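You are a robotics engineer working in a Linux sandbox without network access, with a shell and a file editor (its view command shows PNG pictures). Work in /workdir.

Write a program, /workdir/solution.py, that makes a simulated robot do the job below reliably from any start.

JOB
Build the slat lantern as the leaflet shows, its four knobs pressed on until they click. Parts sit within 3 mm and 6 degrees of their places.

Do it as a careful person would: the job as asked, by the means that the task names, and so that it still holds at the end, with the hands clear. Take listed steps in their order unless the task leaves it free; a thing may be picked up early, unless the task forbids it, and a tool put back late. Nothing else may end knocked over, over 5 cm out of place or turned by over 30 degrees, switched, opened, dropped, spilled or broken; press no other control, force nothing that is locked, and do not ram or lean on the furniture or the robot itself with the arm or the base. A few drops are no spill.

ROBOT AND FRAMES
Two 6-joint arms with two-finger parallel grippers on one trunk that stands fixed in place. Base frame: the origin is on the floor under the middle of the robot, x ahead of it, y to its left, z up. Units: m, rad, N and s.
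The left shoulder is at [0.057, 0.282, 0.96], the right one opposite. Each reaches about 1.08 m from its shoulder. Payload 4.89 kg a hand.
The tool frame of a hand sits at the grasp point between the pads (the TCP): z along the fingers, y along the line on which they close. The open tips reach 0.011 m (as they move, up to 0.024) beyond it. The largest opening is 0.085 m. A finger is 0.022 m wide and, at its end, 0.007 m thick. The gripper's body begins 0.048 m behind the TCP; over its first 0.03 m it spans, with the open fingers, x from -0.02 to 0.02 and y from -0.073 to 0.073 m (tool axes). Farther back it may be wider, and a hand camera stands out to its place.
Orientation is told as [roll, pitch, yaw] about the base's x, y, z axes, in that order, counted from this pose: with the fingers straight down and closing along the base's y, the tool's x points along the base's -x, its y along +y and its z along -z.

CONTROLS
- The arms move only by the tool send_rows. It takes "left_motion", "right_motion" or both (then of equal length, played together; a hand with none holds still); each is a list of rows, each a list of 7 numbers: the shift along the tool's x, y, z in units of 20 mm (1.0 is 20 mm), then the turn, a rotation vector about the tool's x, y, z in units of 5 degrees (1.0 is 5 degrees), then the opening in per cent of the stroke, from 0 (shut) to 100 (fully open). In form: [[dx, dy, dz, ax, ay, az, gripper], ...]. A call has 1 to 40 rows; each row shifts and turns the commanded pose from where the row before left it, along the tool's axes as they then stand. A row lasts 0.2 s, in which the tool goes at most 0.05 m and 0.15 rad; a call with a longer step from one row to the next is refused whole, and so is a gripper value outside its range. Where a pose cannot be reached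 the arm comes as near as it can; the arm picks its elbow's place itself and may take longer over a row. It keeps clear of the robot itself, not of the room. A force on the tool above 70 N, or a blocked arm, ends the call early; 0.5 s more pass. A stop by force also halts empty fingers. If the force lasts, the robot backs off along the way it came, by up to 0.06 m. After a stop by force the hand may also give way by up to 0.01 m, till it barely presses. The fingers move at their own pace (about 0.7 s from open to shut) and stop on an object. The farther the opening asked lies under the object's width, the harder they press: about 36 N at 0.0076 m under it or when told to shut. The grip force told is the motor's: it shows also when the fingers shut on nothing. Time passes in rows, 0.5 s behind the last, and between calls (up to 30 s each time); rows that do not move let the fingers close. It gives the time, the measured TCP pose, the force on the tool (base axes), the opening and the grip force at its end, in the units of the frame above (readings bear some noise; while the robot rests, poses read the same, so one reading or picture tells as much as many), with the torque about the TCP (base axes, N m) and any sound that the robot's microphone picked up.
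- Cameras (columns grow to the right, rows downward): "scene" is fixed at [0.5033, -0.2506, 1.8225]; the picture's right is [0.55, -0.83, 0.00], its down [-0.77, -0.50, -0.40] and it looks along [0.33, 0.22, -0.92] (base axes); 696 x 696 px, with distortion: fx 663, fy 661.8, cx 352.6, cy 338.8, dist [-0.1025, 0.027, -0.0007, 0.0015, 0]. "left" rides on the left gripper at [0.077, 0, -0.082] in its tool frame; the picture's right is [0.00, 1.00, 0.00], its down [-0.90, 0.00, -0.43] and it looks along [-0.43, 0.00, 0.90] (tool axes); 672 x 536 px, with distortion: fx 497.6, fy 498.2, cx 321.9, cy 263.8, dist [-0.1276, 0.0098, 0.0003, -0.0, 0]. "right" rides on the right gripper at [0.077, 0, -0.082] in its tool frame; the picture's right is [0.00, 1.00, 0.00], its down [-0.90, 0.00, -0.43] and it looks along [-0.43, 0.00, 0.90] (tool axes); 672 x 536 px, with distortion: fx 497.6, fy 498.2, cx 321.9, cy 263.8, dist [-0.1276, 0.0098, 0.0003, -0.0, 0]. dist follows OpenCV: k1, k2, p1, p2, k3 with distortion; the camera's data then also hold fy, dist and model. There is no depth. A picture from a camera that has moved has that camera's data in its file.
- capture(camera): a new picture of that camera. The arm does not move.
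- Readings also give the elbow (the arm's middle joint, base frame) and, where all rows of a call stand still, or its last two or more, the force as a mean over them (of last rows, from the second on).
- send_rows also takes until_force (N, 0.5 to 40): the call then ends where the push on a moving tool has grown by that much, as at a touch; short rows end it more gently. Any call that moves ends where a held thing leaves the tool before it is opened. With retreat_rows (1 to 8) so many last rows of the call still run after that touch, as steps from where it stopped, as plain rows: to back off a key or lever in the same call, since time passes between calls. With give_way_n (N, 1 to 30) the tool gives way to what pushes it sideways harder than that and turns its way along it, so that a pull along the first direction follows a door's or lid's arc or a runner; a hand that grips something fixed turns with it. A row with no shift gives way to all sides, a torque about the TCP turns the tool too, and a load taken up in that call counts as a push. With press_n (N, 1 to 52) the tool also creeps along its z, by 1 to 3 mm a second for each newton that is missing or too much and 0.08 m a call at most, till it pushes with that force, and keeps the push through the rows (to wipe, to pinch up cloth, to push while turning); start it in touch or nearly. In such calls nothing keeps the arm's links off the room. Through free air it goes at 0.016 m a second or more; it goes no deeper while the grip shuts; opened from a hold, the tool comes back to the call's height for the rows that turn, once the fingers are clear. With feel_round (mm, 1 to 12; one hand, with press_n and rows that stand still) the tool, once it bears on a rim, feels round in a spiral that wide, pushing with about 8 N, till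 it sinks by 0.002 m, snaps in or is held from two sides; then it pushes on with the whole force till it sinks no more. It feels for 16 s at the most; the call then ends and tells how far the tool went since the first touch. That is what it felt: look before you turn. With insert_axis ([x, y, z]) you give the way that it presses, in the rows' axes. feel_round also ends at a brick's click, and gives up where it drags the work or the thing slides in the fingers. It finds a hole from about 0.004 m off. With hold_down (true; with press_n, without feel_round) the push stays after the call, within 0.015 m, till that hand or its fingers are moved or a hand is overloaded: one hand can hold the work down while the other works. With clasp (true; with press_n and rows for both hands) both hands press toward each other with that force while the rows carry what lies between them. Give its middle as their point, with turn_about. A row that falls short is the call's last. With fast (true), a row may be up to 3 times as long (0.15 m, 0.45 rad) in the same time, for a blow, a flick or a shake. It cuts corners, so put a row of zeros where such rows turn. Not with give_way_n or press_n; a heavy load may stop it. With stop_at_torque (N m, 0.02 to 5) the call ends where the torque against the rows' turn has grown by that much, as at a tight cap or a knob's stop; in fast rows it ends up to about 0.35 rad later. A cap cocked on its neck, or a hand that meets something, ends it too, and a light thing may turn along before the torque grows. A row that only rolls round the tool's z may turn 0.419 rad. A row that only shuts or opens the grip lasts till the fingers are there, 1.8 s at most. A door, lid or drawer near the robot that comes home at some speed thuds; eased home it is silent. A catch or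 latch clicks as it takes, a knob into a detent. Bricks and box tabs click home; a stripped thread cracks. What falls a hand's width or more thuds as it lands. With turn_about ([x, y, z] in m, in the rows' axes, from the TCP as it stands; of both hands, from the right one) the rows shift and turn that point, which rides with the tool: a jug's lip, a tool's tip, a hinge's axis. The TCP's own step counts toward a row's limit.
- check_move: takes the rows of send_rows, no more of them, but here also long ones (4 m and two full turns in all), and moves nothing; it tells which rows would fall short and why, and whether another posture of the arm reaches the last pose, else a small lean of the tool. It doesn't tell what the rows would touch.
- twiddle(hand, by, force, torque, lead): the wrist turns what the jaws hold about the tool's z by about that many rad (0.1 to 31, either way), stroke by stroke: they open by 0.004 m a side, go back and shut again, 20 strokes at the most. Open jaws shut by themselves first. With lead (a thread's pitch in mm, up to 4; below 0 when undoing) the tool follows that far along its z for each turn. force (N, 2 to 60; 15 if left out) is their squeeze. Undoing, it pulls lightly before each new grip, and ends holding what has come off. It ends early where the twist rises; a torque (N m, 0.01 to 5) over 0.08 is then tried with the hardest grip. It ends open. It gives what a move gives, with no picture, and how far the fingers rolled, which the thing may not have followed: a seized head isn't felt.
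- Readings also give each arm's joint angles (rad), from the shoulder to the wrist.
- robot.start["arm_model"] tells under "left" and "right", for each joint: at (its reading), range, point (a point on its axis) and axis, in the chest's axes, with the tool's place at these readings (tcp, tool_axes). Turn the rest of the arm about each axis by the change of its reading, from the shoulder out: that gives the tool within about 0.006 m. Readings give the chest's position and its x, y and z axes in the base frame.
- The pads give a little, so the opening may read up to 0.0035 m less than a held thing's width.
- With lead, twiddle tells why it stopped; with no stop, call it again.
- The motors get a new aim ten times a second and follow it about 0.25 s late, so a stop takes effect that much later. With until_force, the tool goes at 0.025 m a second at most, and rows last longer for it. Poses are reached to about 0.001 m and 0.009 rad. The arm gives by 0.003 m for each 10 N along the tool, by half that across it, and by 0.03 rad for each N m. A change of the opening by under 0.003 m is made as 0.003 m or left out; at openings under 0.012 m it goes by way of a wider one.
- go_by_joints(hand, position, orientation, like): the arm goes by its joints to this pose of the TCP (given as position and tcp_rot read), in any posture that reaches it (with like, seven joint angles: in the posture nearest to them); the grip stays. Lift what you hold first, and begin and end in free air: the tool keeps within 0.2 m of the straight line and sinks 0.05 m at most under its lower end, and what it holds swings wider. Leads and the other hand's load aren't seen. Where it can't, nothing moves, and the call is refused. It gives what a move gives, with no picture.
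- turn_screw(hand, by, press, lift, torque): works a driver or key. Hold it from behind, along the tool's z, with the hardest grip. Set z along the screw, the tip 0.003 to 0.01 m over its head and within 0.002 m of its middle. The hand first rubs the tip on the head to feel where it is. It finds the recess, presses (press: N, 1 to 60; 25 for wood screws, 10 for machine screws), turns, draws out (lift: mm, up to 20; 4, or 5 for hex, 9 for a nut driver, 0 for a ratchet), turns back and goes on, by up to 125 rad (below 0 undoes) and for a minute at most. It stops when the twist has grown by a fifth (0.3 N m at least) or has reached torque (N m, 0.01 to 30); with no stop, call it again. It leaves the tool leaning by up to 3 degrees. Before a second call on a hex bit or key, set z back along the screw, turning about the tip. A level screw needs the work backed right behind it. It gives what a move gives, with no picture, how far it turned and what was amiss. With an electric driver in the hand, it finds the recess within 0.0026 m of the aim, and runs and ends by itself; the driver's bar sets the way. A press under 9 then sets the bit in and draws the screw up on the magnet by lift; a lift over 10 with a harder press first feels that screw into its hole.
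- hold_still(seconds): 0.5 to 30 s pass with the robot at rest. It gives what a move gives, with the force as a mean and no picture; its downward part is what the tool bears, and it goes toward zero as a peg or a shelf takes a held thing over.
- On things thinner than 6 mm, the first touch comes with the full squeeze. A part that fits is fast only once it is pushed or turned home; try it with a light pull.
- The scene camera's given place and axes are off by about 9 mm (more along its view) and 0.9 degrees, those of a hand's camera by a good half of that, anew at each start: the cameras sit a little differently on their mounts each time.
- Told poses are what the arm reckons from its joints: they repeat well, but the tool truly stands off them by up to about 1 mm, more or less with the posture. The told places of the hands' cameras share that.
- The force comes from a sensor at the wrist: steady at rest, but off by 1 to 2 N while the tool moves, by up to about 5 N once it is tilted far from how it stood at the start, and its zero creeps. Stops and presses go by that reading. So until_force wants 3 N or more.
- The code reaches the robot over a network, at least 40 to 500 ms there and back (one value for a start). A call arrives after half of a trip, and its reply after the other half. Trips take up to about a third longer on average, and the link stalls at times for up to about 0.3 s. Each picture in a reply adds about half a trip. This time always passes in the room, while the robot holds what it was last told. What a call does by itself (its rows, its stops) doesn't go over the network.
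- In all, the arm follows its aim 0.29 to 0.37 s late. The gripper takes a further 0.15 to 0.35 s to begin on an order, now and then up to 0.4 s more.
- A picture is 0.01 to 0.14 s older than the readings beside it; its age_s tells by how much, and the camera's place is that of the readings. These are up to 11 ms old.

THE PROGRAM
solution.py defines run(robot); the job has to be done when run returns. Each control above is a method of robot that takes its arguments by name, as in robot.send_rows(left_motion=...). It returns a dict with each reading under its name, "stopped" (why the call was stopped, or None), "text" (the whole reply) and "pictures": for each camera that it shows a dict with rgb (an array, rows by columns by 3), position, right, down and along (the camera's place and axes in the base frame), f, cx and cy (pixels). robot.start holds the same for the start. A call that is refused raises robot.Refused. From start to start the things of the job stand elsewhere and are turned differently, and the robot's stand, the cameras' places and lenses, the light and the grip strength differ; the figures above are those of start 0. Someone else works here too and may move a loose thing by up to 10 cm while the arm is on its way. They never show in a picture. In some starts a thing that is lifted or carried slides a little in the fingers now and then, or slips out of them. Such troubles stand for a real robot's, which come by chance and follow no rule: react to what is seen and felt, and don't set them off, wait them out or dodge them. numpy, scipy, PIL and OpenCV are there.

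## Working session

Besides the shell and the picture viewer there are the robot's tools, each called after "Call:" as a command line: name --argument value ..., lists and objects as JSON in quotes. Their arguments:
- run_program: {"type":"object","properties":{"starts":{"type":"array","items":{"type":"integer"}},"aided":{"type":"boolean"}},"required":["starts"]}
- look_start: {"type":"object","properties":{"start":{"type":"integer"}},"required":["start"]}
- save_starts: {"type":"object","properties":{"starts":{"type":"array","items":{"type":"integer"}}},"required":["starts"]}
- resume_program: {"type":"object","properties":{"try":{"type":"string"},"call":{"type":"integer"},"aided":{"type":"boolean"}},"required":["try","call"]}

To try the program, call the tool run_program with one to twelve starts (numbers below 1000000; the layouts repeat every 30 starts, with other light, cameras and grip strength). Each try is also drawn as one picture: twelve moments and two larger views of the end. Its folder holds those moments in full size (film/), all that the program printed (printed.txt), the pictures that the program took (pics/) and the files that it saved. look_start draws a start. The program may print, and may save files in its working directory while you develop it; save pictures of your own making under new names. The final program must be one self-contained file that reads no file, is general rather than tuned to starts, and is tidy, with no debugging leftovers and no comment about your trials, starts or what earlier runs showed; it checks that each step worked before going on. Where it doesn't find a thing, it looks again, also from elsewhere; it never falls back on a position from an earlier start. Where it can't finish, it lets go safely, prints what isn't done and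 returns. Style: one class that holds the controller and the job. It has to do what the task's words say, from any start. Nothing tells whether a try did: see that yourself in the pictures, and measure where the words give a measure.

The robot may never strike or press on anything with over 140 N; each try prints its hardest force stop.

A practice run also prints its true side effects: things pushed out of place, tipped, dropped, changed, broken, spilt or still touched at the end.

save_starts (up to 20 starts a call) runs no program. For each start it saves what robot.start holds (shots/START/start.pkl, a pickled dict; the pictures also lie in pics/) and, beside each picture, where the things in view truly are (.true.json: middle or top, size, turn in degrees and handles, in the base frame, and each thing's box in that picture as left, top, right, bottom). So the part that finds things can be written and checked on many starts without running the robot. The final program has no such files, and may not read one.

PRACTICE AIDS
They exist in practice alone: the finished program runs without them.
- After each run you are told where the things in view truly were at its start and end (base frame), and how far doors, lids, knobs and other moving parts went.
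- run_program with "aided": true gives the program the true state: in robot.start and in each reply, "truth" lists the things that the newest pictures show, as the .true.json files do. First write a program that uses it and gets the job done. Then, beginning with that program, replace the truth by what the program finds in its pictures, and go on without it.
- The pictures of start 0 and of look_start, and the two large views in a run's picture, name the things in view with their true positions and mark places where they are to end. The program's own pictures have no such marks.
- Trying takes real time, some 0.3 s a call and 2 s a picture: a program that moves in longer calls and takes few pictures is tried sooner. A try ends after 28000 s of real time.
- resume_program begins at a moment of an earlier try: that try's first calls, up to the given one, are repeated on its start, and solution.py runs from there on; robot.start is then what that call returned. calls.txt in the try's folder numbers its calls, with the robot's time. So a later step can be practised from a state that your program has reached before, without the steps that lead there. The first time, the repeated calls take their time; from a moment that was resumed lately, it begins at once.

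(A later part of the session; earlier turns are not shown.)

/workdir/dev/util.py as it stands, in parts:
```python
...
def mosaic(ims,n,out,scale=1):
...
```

View /workdir/tmp/a.png

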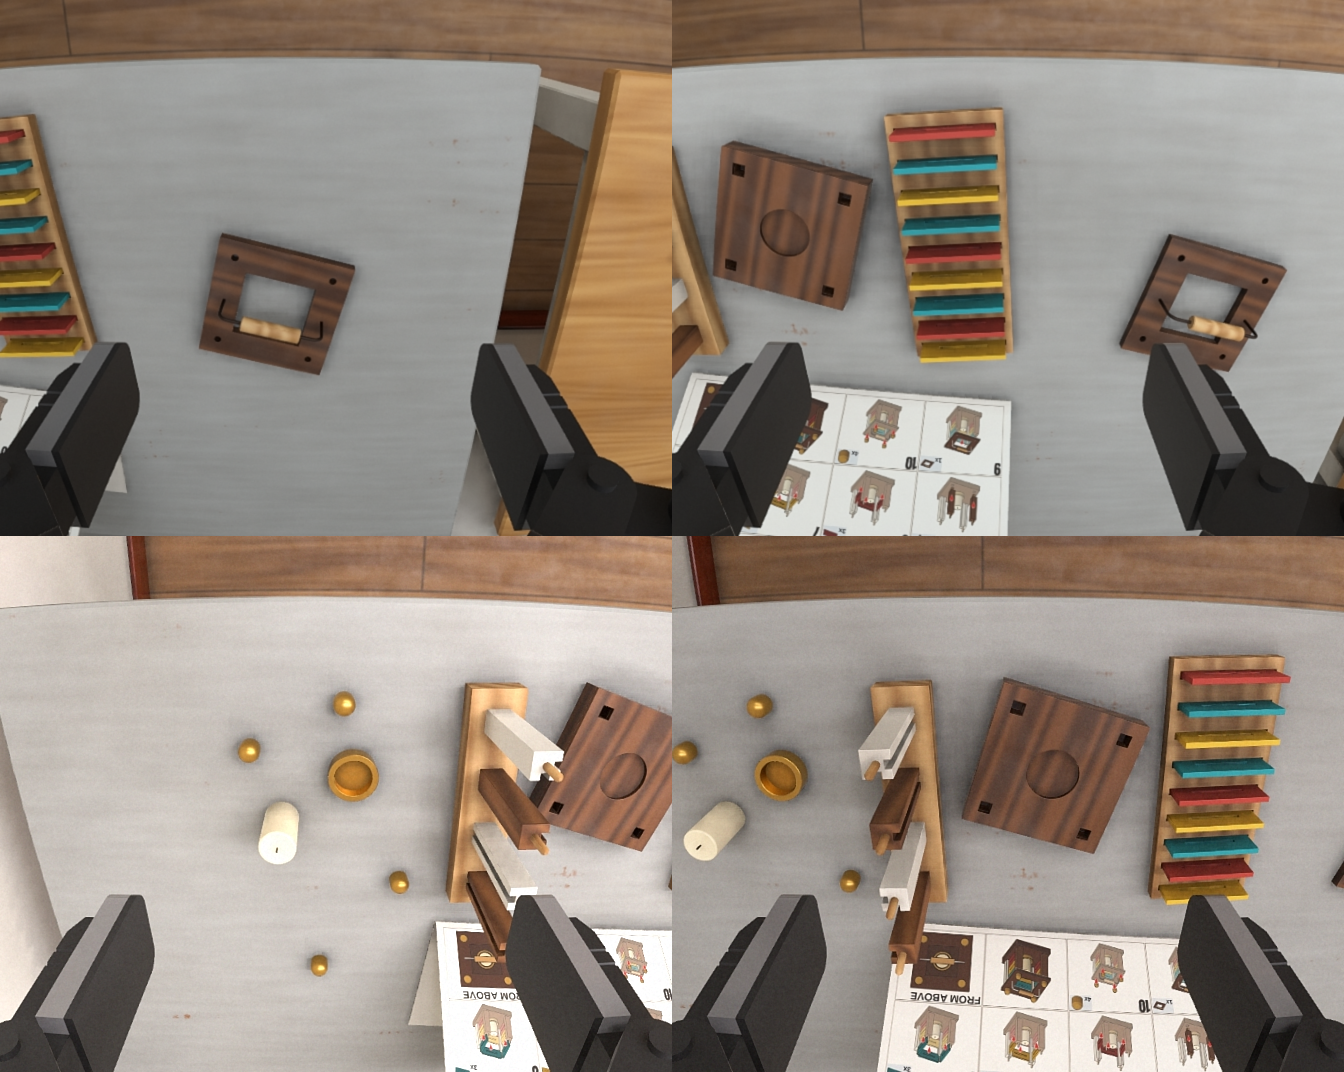

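View /workdir/tmp/b.png

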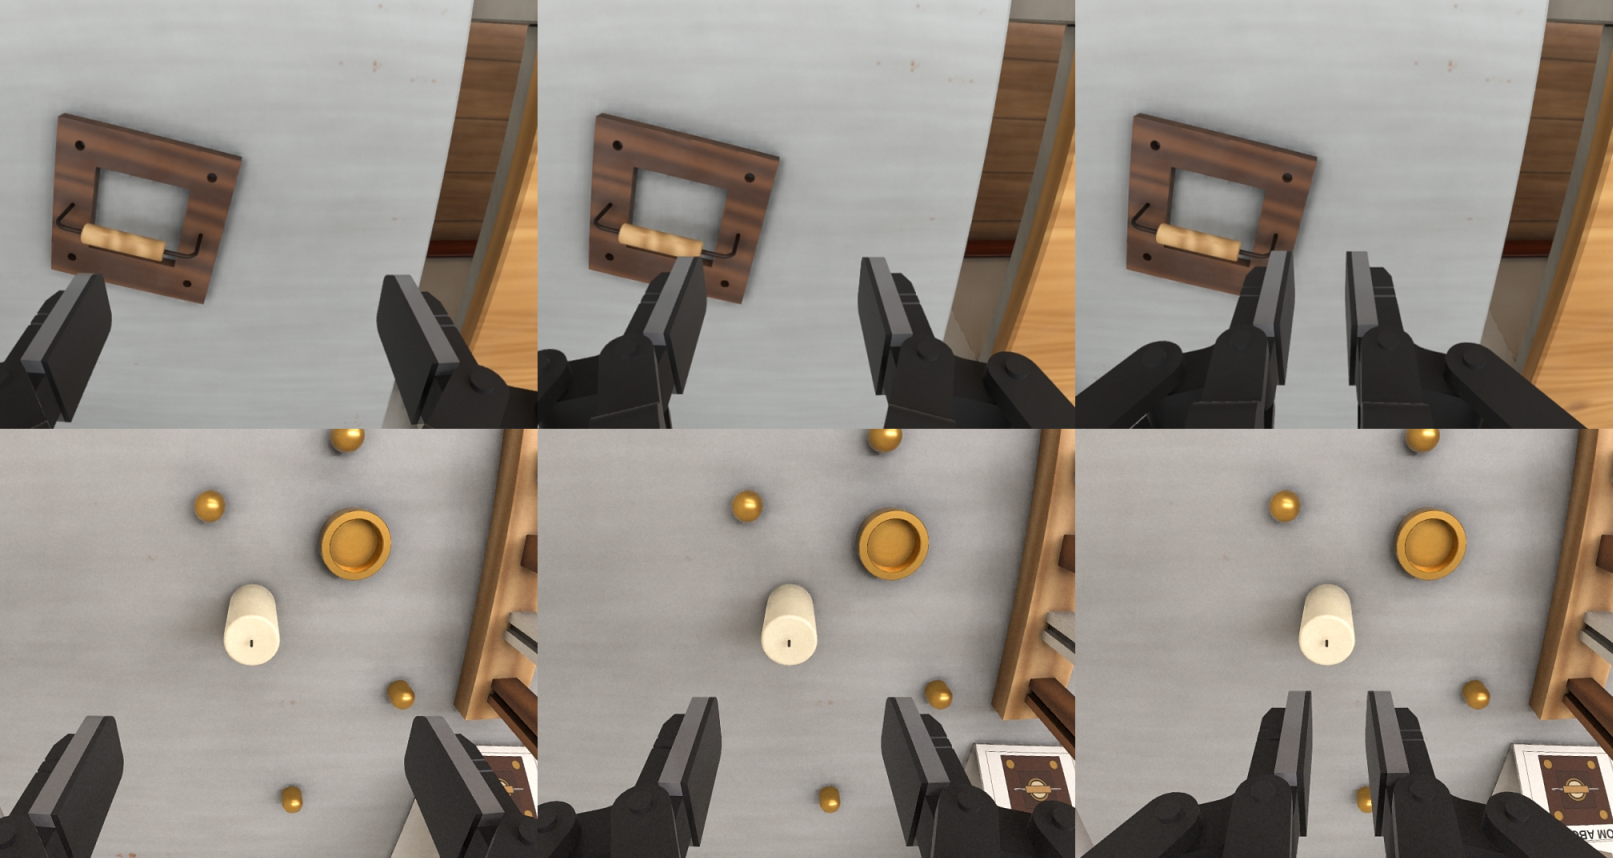

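```bash
cd /workdir; ls runs/003_start0 runs/003_start0/pics runs/004_start0 runs/004_start0/pics | grep -v json; cat dev/ex2.py; cat dev/ex1.py
```

```text
runs/003_start0:
calls.txt
film
film.png
pics
printed.txt
solution.py

runs/003_start0/pics:
000_left.png
000_right.png
000_scene.png
004_left.png
007_left.png
011_right.png
014_right.png
016_right.png
019_right.png
023_left.png
025_left.png
028_left.png
030_left.png
034_right.png
037_right.png

runs/004_start0:
calls.txt
film
film.png
pics
printed.txt
solution.py

runs/004_start0/pics:
000_left.png
000_right.png
000_scene.png
002_left.png
005_left.png
007_left.png
010_left.png
012_left.png
015_left.png
017_left.png
021_right.png
024_right.png
026_right.png
029_right.png
031_right.png
034_right.png
036_right.png
039_right.png
041_right.png
044_right.png
050_right.png
053_left.png
055_left.png
058_left.png
060_left.png
070_right.png
072_right.png
074_right.png
077_right.png
079_left.png
082_left.png
091_left.png
093_left.png
097_left.png
099_right.png
102_right.png
def run(robot):
    e=Ex(robot)
    def look(h,X,dist,R,uv=(0,-0.12)):
        P,R=e.view(X,dist,R,uv)
        c=e.cmd[h][0]; top=max(c[2],P[2])
        if e.go(h,([c[0],c[1],top],None),([P[0],P[1],top],R),(P,R),still=2): e.cap(h)
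    # frame
    F=[0.917,0.404,0.76]
    look('left',F,0.24,tool(0,0)); look('left',F,0.22,tool(-18,30)); look('left',F,0.26,tool(50,25)); look('left',[0.85,0.36,0.76],0.18,tool(-18,0))
    # slats
    look('left',[0.72,0.11,0.78],0.17,tool(3,0));look('left',[0.675,0.108,0.77],0.15,tool(3,40));look('left',[0.72,0.11,0.78],0.17,tool(-87,-10));look('left',[0.72,0.11,0.78],0.17,tool(-87,25))
    e.go('left',(e.cmd['left'][0]+[0,0,.1],None),([0.62,0.35,1.05],tool()))
    # base
    B=[0.777,-0.062,0.768]
    look('right',B,0.26,tool(0,-15));look('right',[0.71,-0.06,0.768],0.16,tool(-17,0)); look('right',[0.80,-0.06,0.768],0.17,tool(-17,0))
    # posts
    look('right',[0.72,-0.21,0.89],0.15,tool(2,-20));look('right',[0.782,-0.209,0.89],0.15,tool(2,-20));look('right',[0.844,-0.207,0.89],0.15,tool(2,-20));look('right',[0.8,-0.209,0.85],0.25,tool(92,30))
    look('right',[0.8,-0.209,0.88],0.20,tool(92,0))
    # dish, candle, knobs
    look('right',[0.785,-0.349,0.76],0.17,tool(0,-10));look('right',[0.775,-0.43,0.77],0.17,tool(0,30)); look('right',[0.727,-0.362,0.75],0.15,tool(0,35))
    # post
    e.go('right',(e.cmd['right'][0]*[1,1,0]+[0,0,0.98],None),([0.72,-0.21,0.97],tool(2)),([0.72,-0.21,0.873],None),g=60,still=2)
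    e.cap('right');e.grip('right',0);e.cap('right')
    e.go('right',([0.72,-0.21,0.885],None),step=0.003,still=2)
    e.go('right',([0.72,-0.21,0.91],None),step=0.005,still=2)
    e.go('right',([0.72,-0.21,1.06],None),([0.68,-0.08,1.1],tool(2)),still=2);e.cap('right')
    look('left',[0.68,-0.08,1.0],0.16,tool(-90,65));look('left',[0.68,-0.08,1.05],0.25,tool(-90,65))
    e.go('right',([0.68,-0.08,1.1],tool(92)),still=2);e.cap('left')
    look('left',[0.68,-0.08,0.99],0.15,tool(-90,90))
    e.go('left',([0.62,0.35,1.05],tool()))
    e.go('right',([0.72,-0.21,1.06],tool(2)),([0.72,-0.21,0.905],None))
    e.go('right',([0.72,-0.21,0.87],None),until_force=8,still=0);e.grip('right',60)
    e.go('right',([0.72,-0.21,0.97],None))
    # knob
    e.go('right',([0.727,-0.362,0.97],tool(90)),([0.727,-0.362,0.80],None),still=2); e.cap('right')
    e.go('right',([0.727,-0.362,0.768],None),still=2); e.cap('right');e.grip('right',0);e.cap('right')
    e.go('right',([0.727,-0.362,1.0],None),([0.68,-0.12,1.08],tool(90,60)),still=2);e.cap('right')
    look('left',[0.68,-0.11,1.075],0.16,tool(-90,80))
    e.go('right',([0.68,-0.12,1.08],tool(90,0)),still=2);e.cap('left')
    e.go('left',([0.62,0.35,1.05],tool()))
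    e.go('right',([0.727,-0.362,1.0],tool(90)),([0.727,-0.362,0.78],None))
    e.go('right',([0.727,-0.362,0.76],None),until_force=5);e.grip('right',60)
    e.go('right',([0.727,-0.362,1.0],None))
    # slat
    e.go('left',([0.675,0.108,0.95],tool(-87)),([0.675,0.108,0.792],None),g=25,still=2);e.cap('left');e.grip('left',0);e.cap('left')
    e.go('left',([0.675,0.108,0.81],None),step=0.004,still=2)
    e.go('left',([0.675,0.108,1.0],None),([0.68,0.08,1.08],tool(0)),still=2);e.cap('left')
    look('right',[0.68,0.08,1.05],0.17,tool(90,65))
    e.go('left',([0.68,0.08,1.08],tool(-70)),still=2);e.cap('right')
    e.go('right',([0.62,-0.35,1.05],tool()))
    e.go('left',([0.675,0.108,1.0],tool(-87)),([0.675,0.108,0.81],None))
    e.go('left',([0.675,0.108,0.788],None),until_force=5);e.grip('left',25)
    e.go('left',([0.675,0.108,1.0],None))
def run(robot):
    e=Ex(robot)
    print([k for k in dir(robot) if not k.startswith('_')])
    t0=time.time()
    r=e.go('left',([0.75,0.2,1.05],tool(-10,20)))
    print(r['text']); print(r.keys(),time.time()-t0)
    r=robot.check_move(left_motion=[[-10,0,0,0,0,0,100]]); print(r)
    o=np.array([1.0547,0.179,0.742]); u=np.array([1.0104,-0.2456,0.742])-o; v=np.array([0.164,-0.017,0.245])
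    for a,b in[(.15,.75),(.4,.75),(.62,.75),(.85,.75),(.87,.45),(.62,.45),(.38,.45),(.13,.45),(.13,.17),(.38,.17),(.62,.17),(.85,.17)]:
        X=o+a*u+b*v
        P,R=e.view(X,0.2 if b>0.3 else 0.22,tool(-12 if a<.5 else -15,25 if b>.3 else 12),(0,-0.1))
        h='left' if a<.5 else 'right'
        if a>.5: P,R=e.view(X,0.2 if b>0.3 else 0.25,tool(12,25 if b>.3 else 14),(0,-0.1))
        oh='right' if h=='left' else 'left'
        if e.cmd[oh][0][0]>0.7:
            e.go(oh,(e.cmd[oh][0]+[-.05,0,0.06],None),([0.62,0.35 if oh=='left' else -0.35,1.05],tool()))
        e.go(h,(P+[-0.02,0,0.04],R),(P,R),still=2)
        t0=time.time(); e.cap(h); print('cap',time.time()-t0,a,b)
    print(e.last['text'])
```

```bash
cd /workdir/dev; python -c "
from util import *
f=sorted(glob.glob('../runs/004_start0/pics/*.png'))[3:]
def L(x):
    im=cv2.imread(x); cv2.putText(im,os.path.basename(x)[:-4],(5,25),0,0.9,(0,0,255),2); return im
mosaic([L(x) for x in f[:18]],6,'../tmp/a.png',0.45)
mosaic([L(x) for x in f[18:]],5,'../tmp/b.png',0.55)
f=sorted(glob.glob('../runs/003_start0/pics/*.png'))[3:]
mosaic([L(x) for x in f],4,'../tmp/c.png',0.62)
"
```

```text
(no output)
```

View /workdir/tmp/a.png

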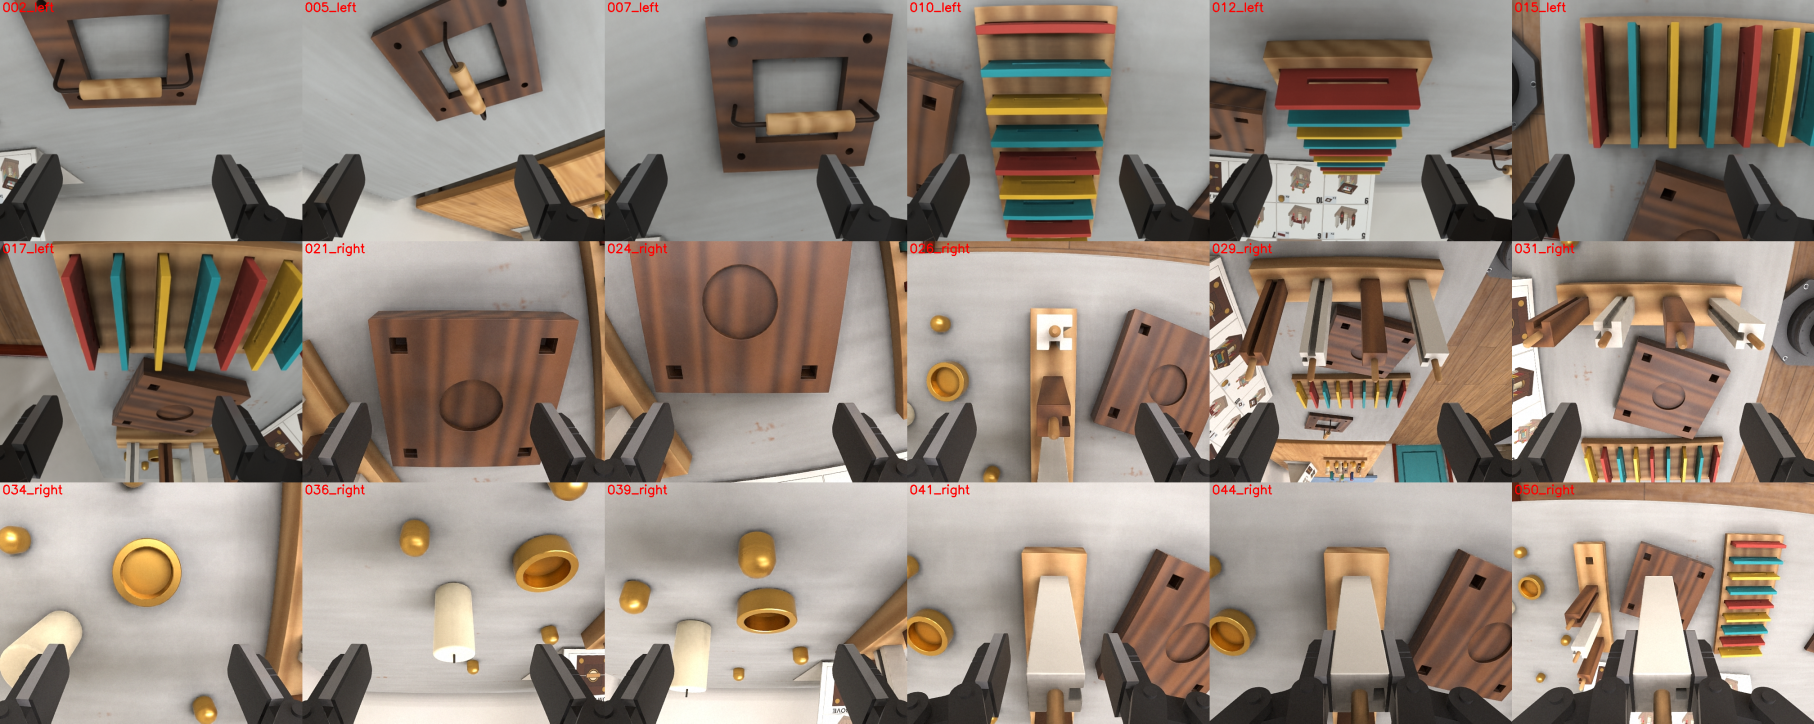

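View /workdir/tmp/b.png

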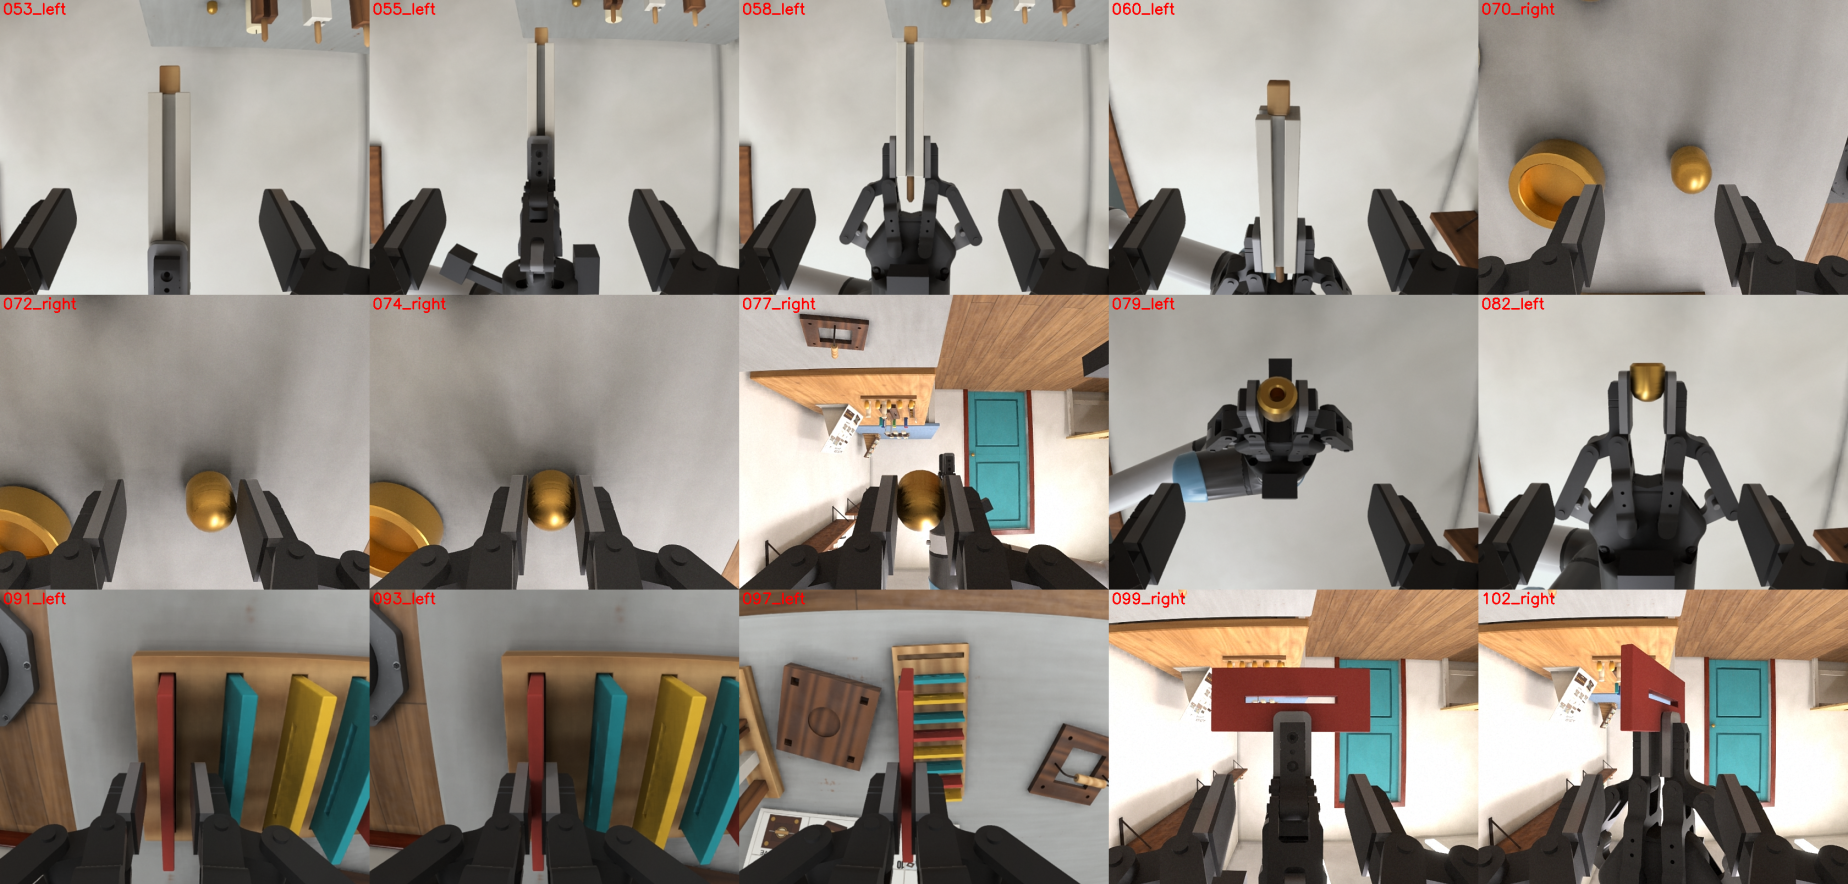

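View /workdir/tmp/c.png

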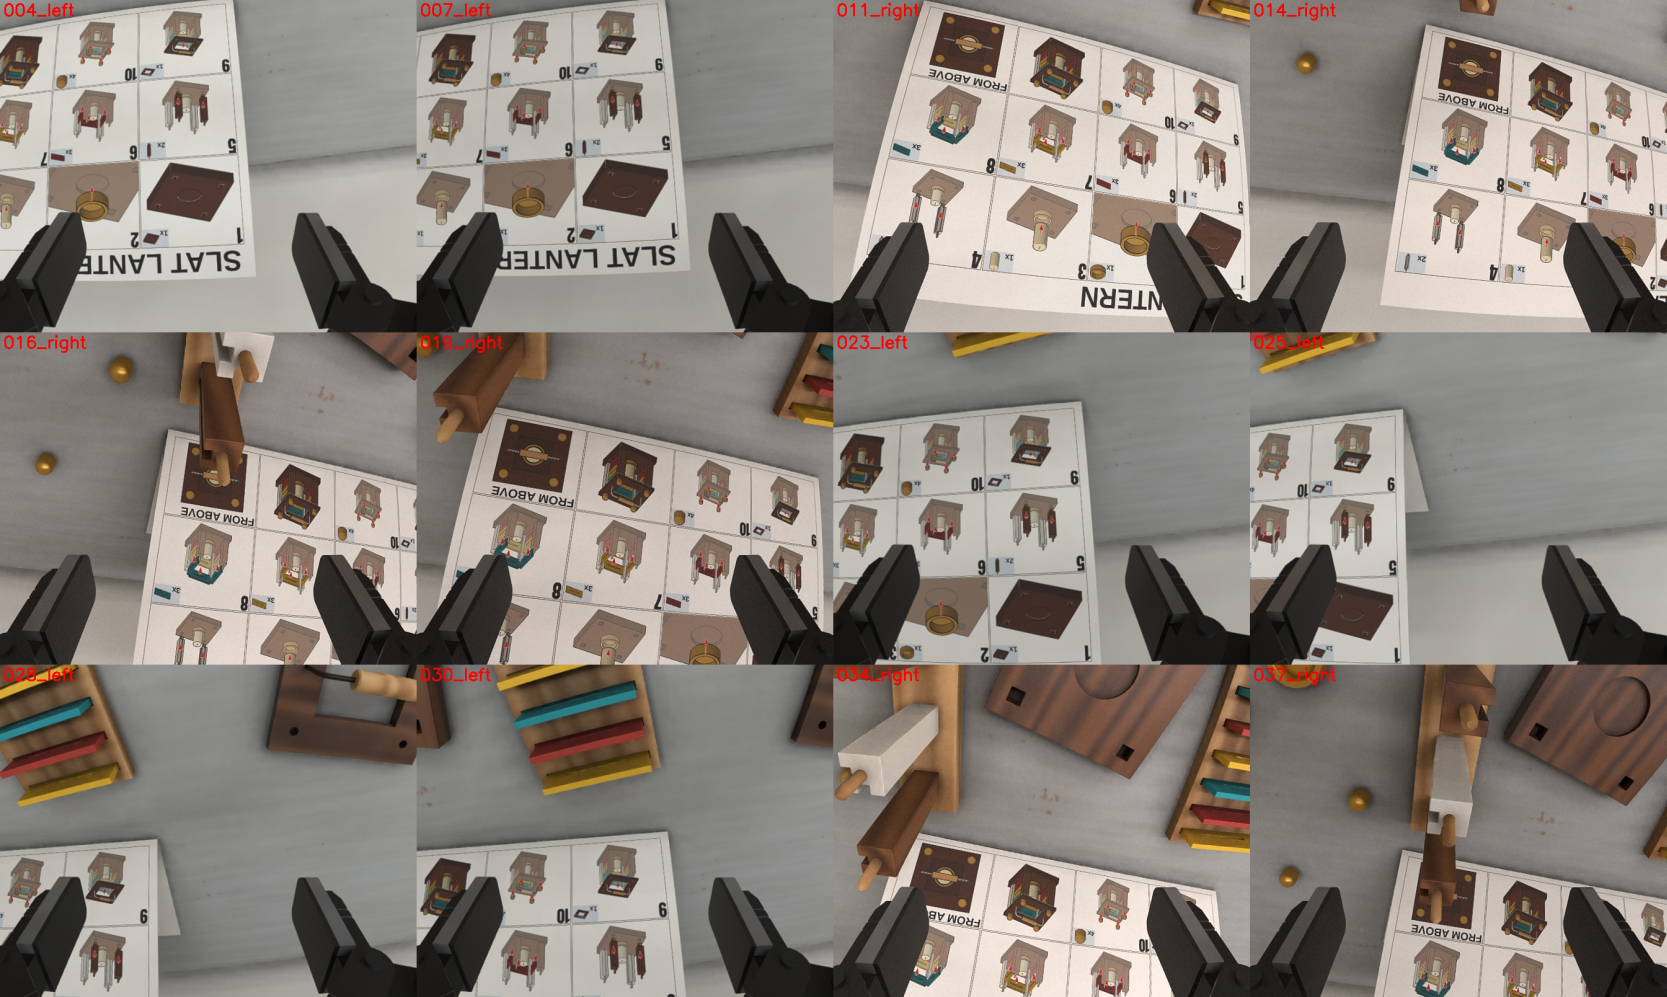

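```bash
cd /workdir/dev; cat >> util.py <<'E'
def crop(name,box,s,gam=1,run='004_start0'):
    im=cv2.imread(f'/workdir/runs/{run}/pics/{name}.png')[box[1]:box[3],box[0]:box[2]]
    return cv2.resize((255*(im/255.)**gam).astype(np.uint8),None,fx=s,fy=s,interpolation=cv2.INTER_CUBIC)
E
python -c "
from util import *
mosaic([crop('026_right',(265,140,385,260),4),crop('060_left',(250,130,370,250),4),crop('053_left',(250,100,370,220),4),
crop('079_left',(245,130,365,250),4,.7),crop('082_left',(245,100,365,220),4,.7),crop('034_right',(245,115,405,275),3),
crop('036_right',(240,200,440,420),2.2),crop('036_right',(460,100,620,260),3),crop('058_left',(255,290,375,410),4,.6)],3,'../tmp/a.png')
mosaic([crop('007_left',(190,10,672,400),1.6,.7),crop('005_left',(130,0,560,290),1.8,.7),crop('097_left',(250,80,460,240),3.6,.8),crop('021_right',(130,140,500,440),2,.7)],2,'../tmp/b.png')
"
```

```text
(no output)
```

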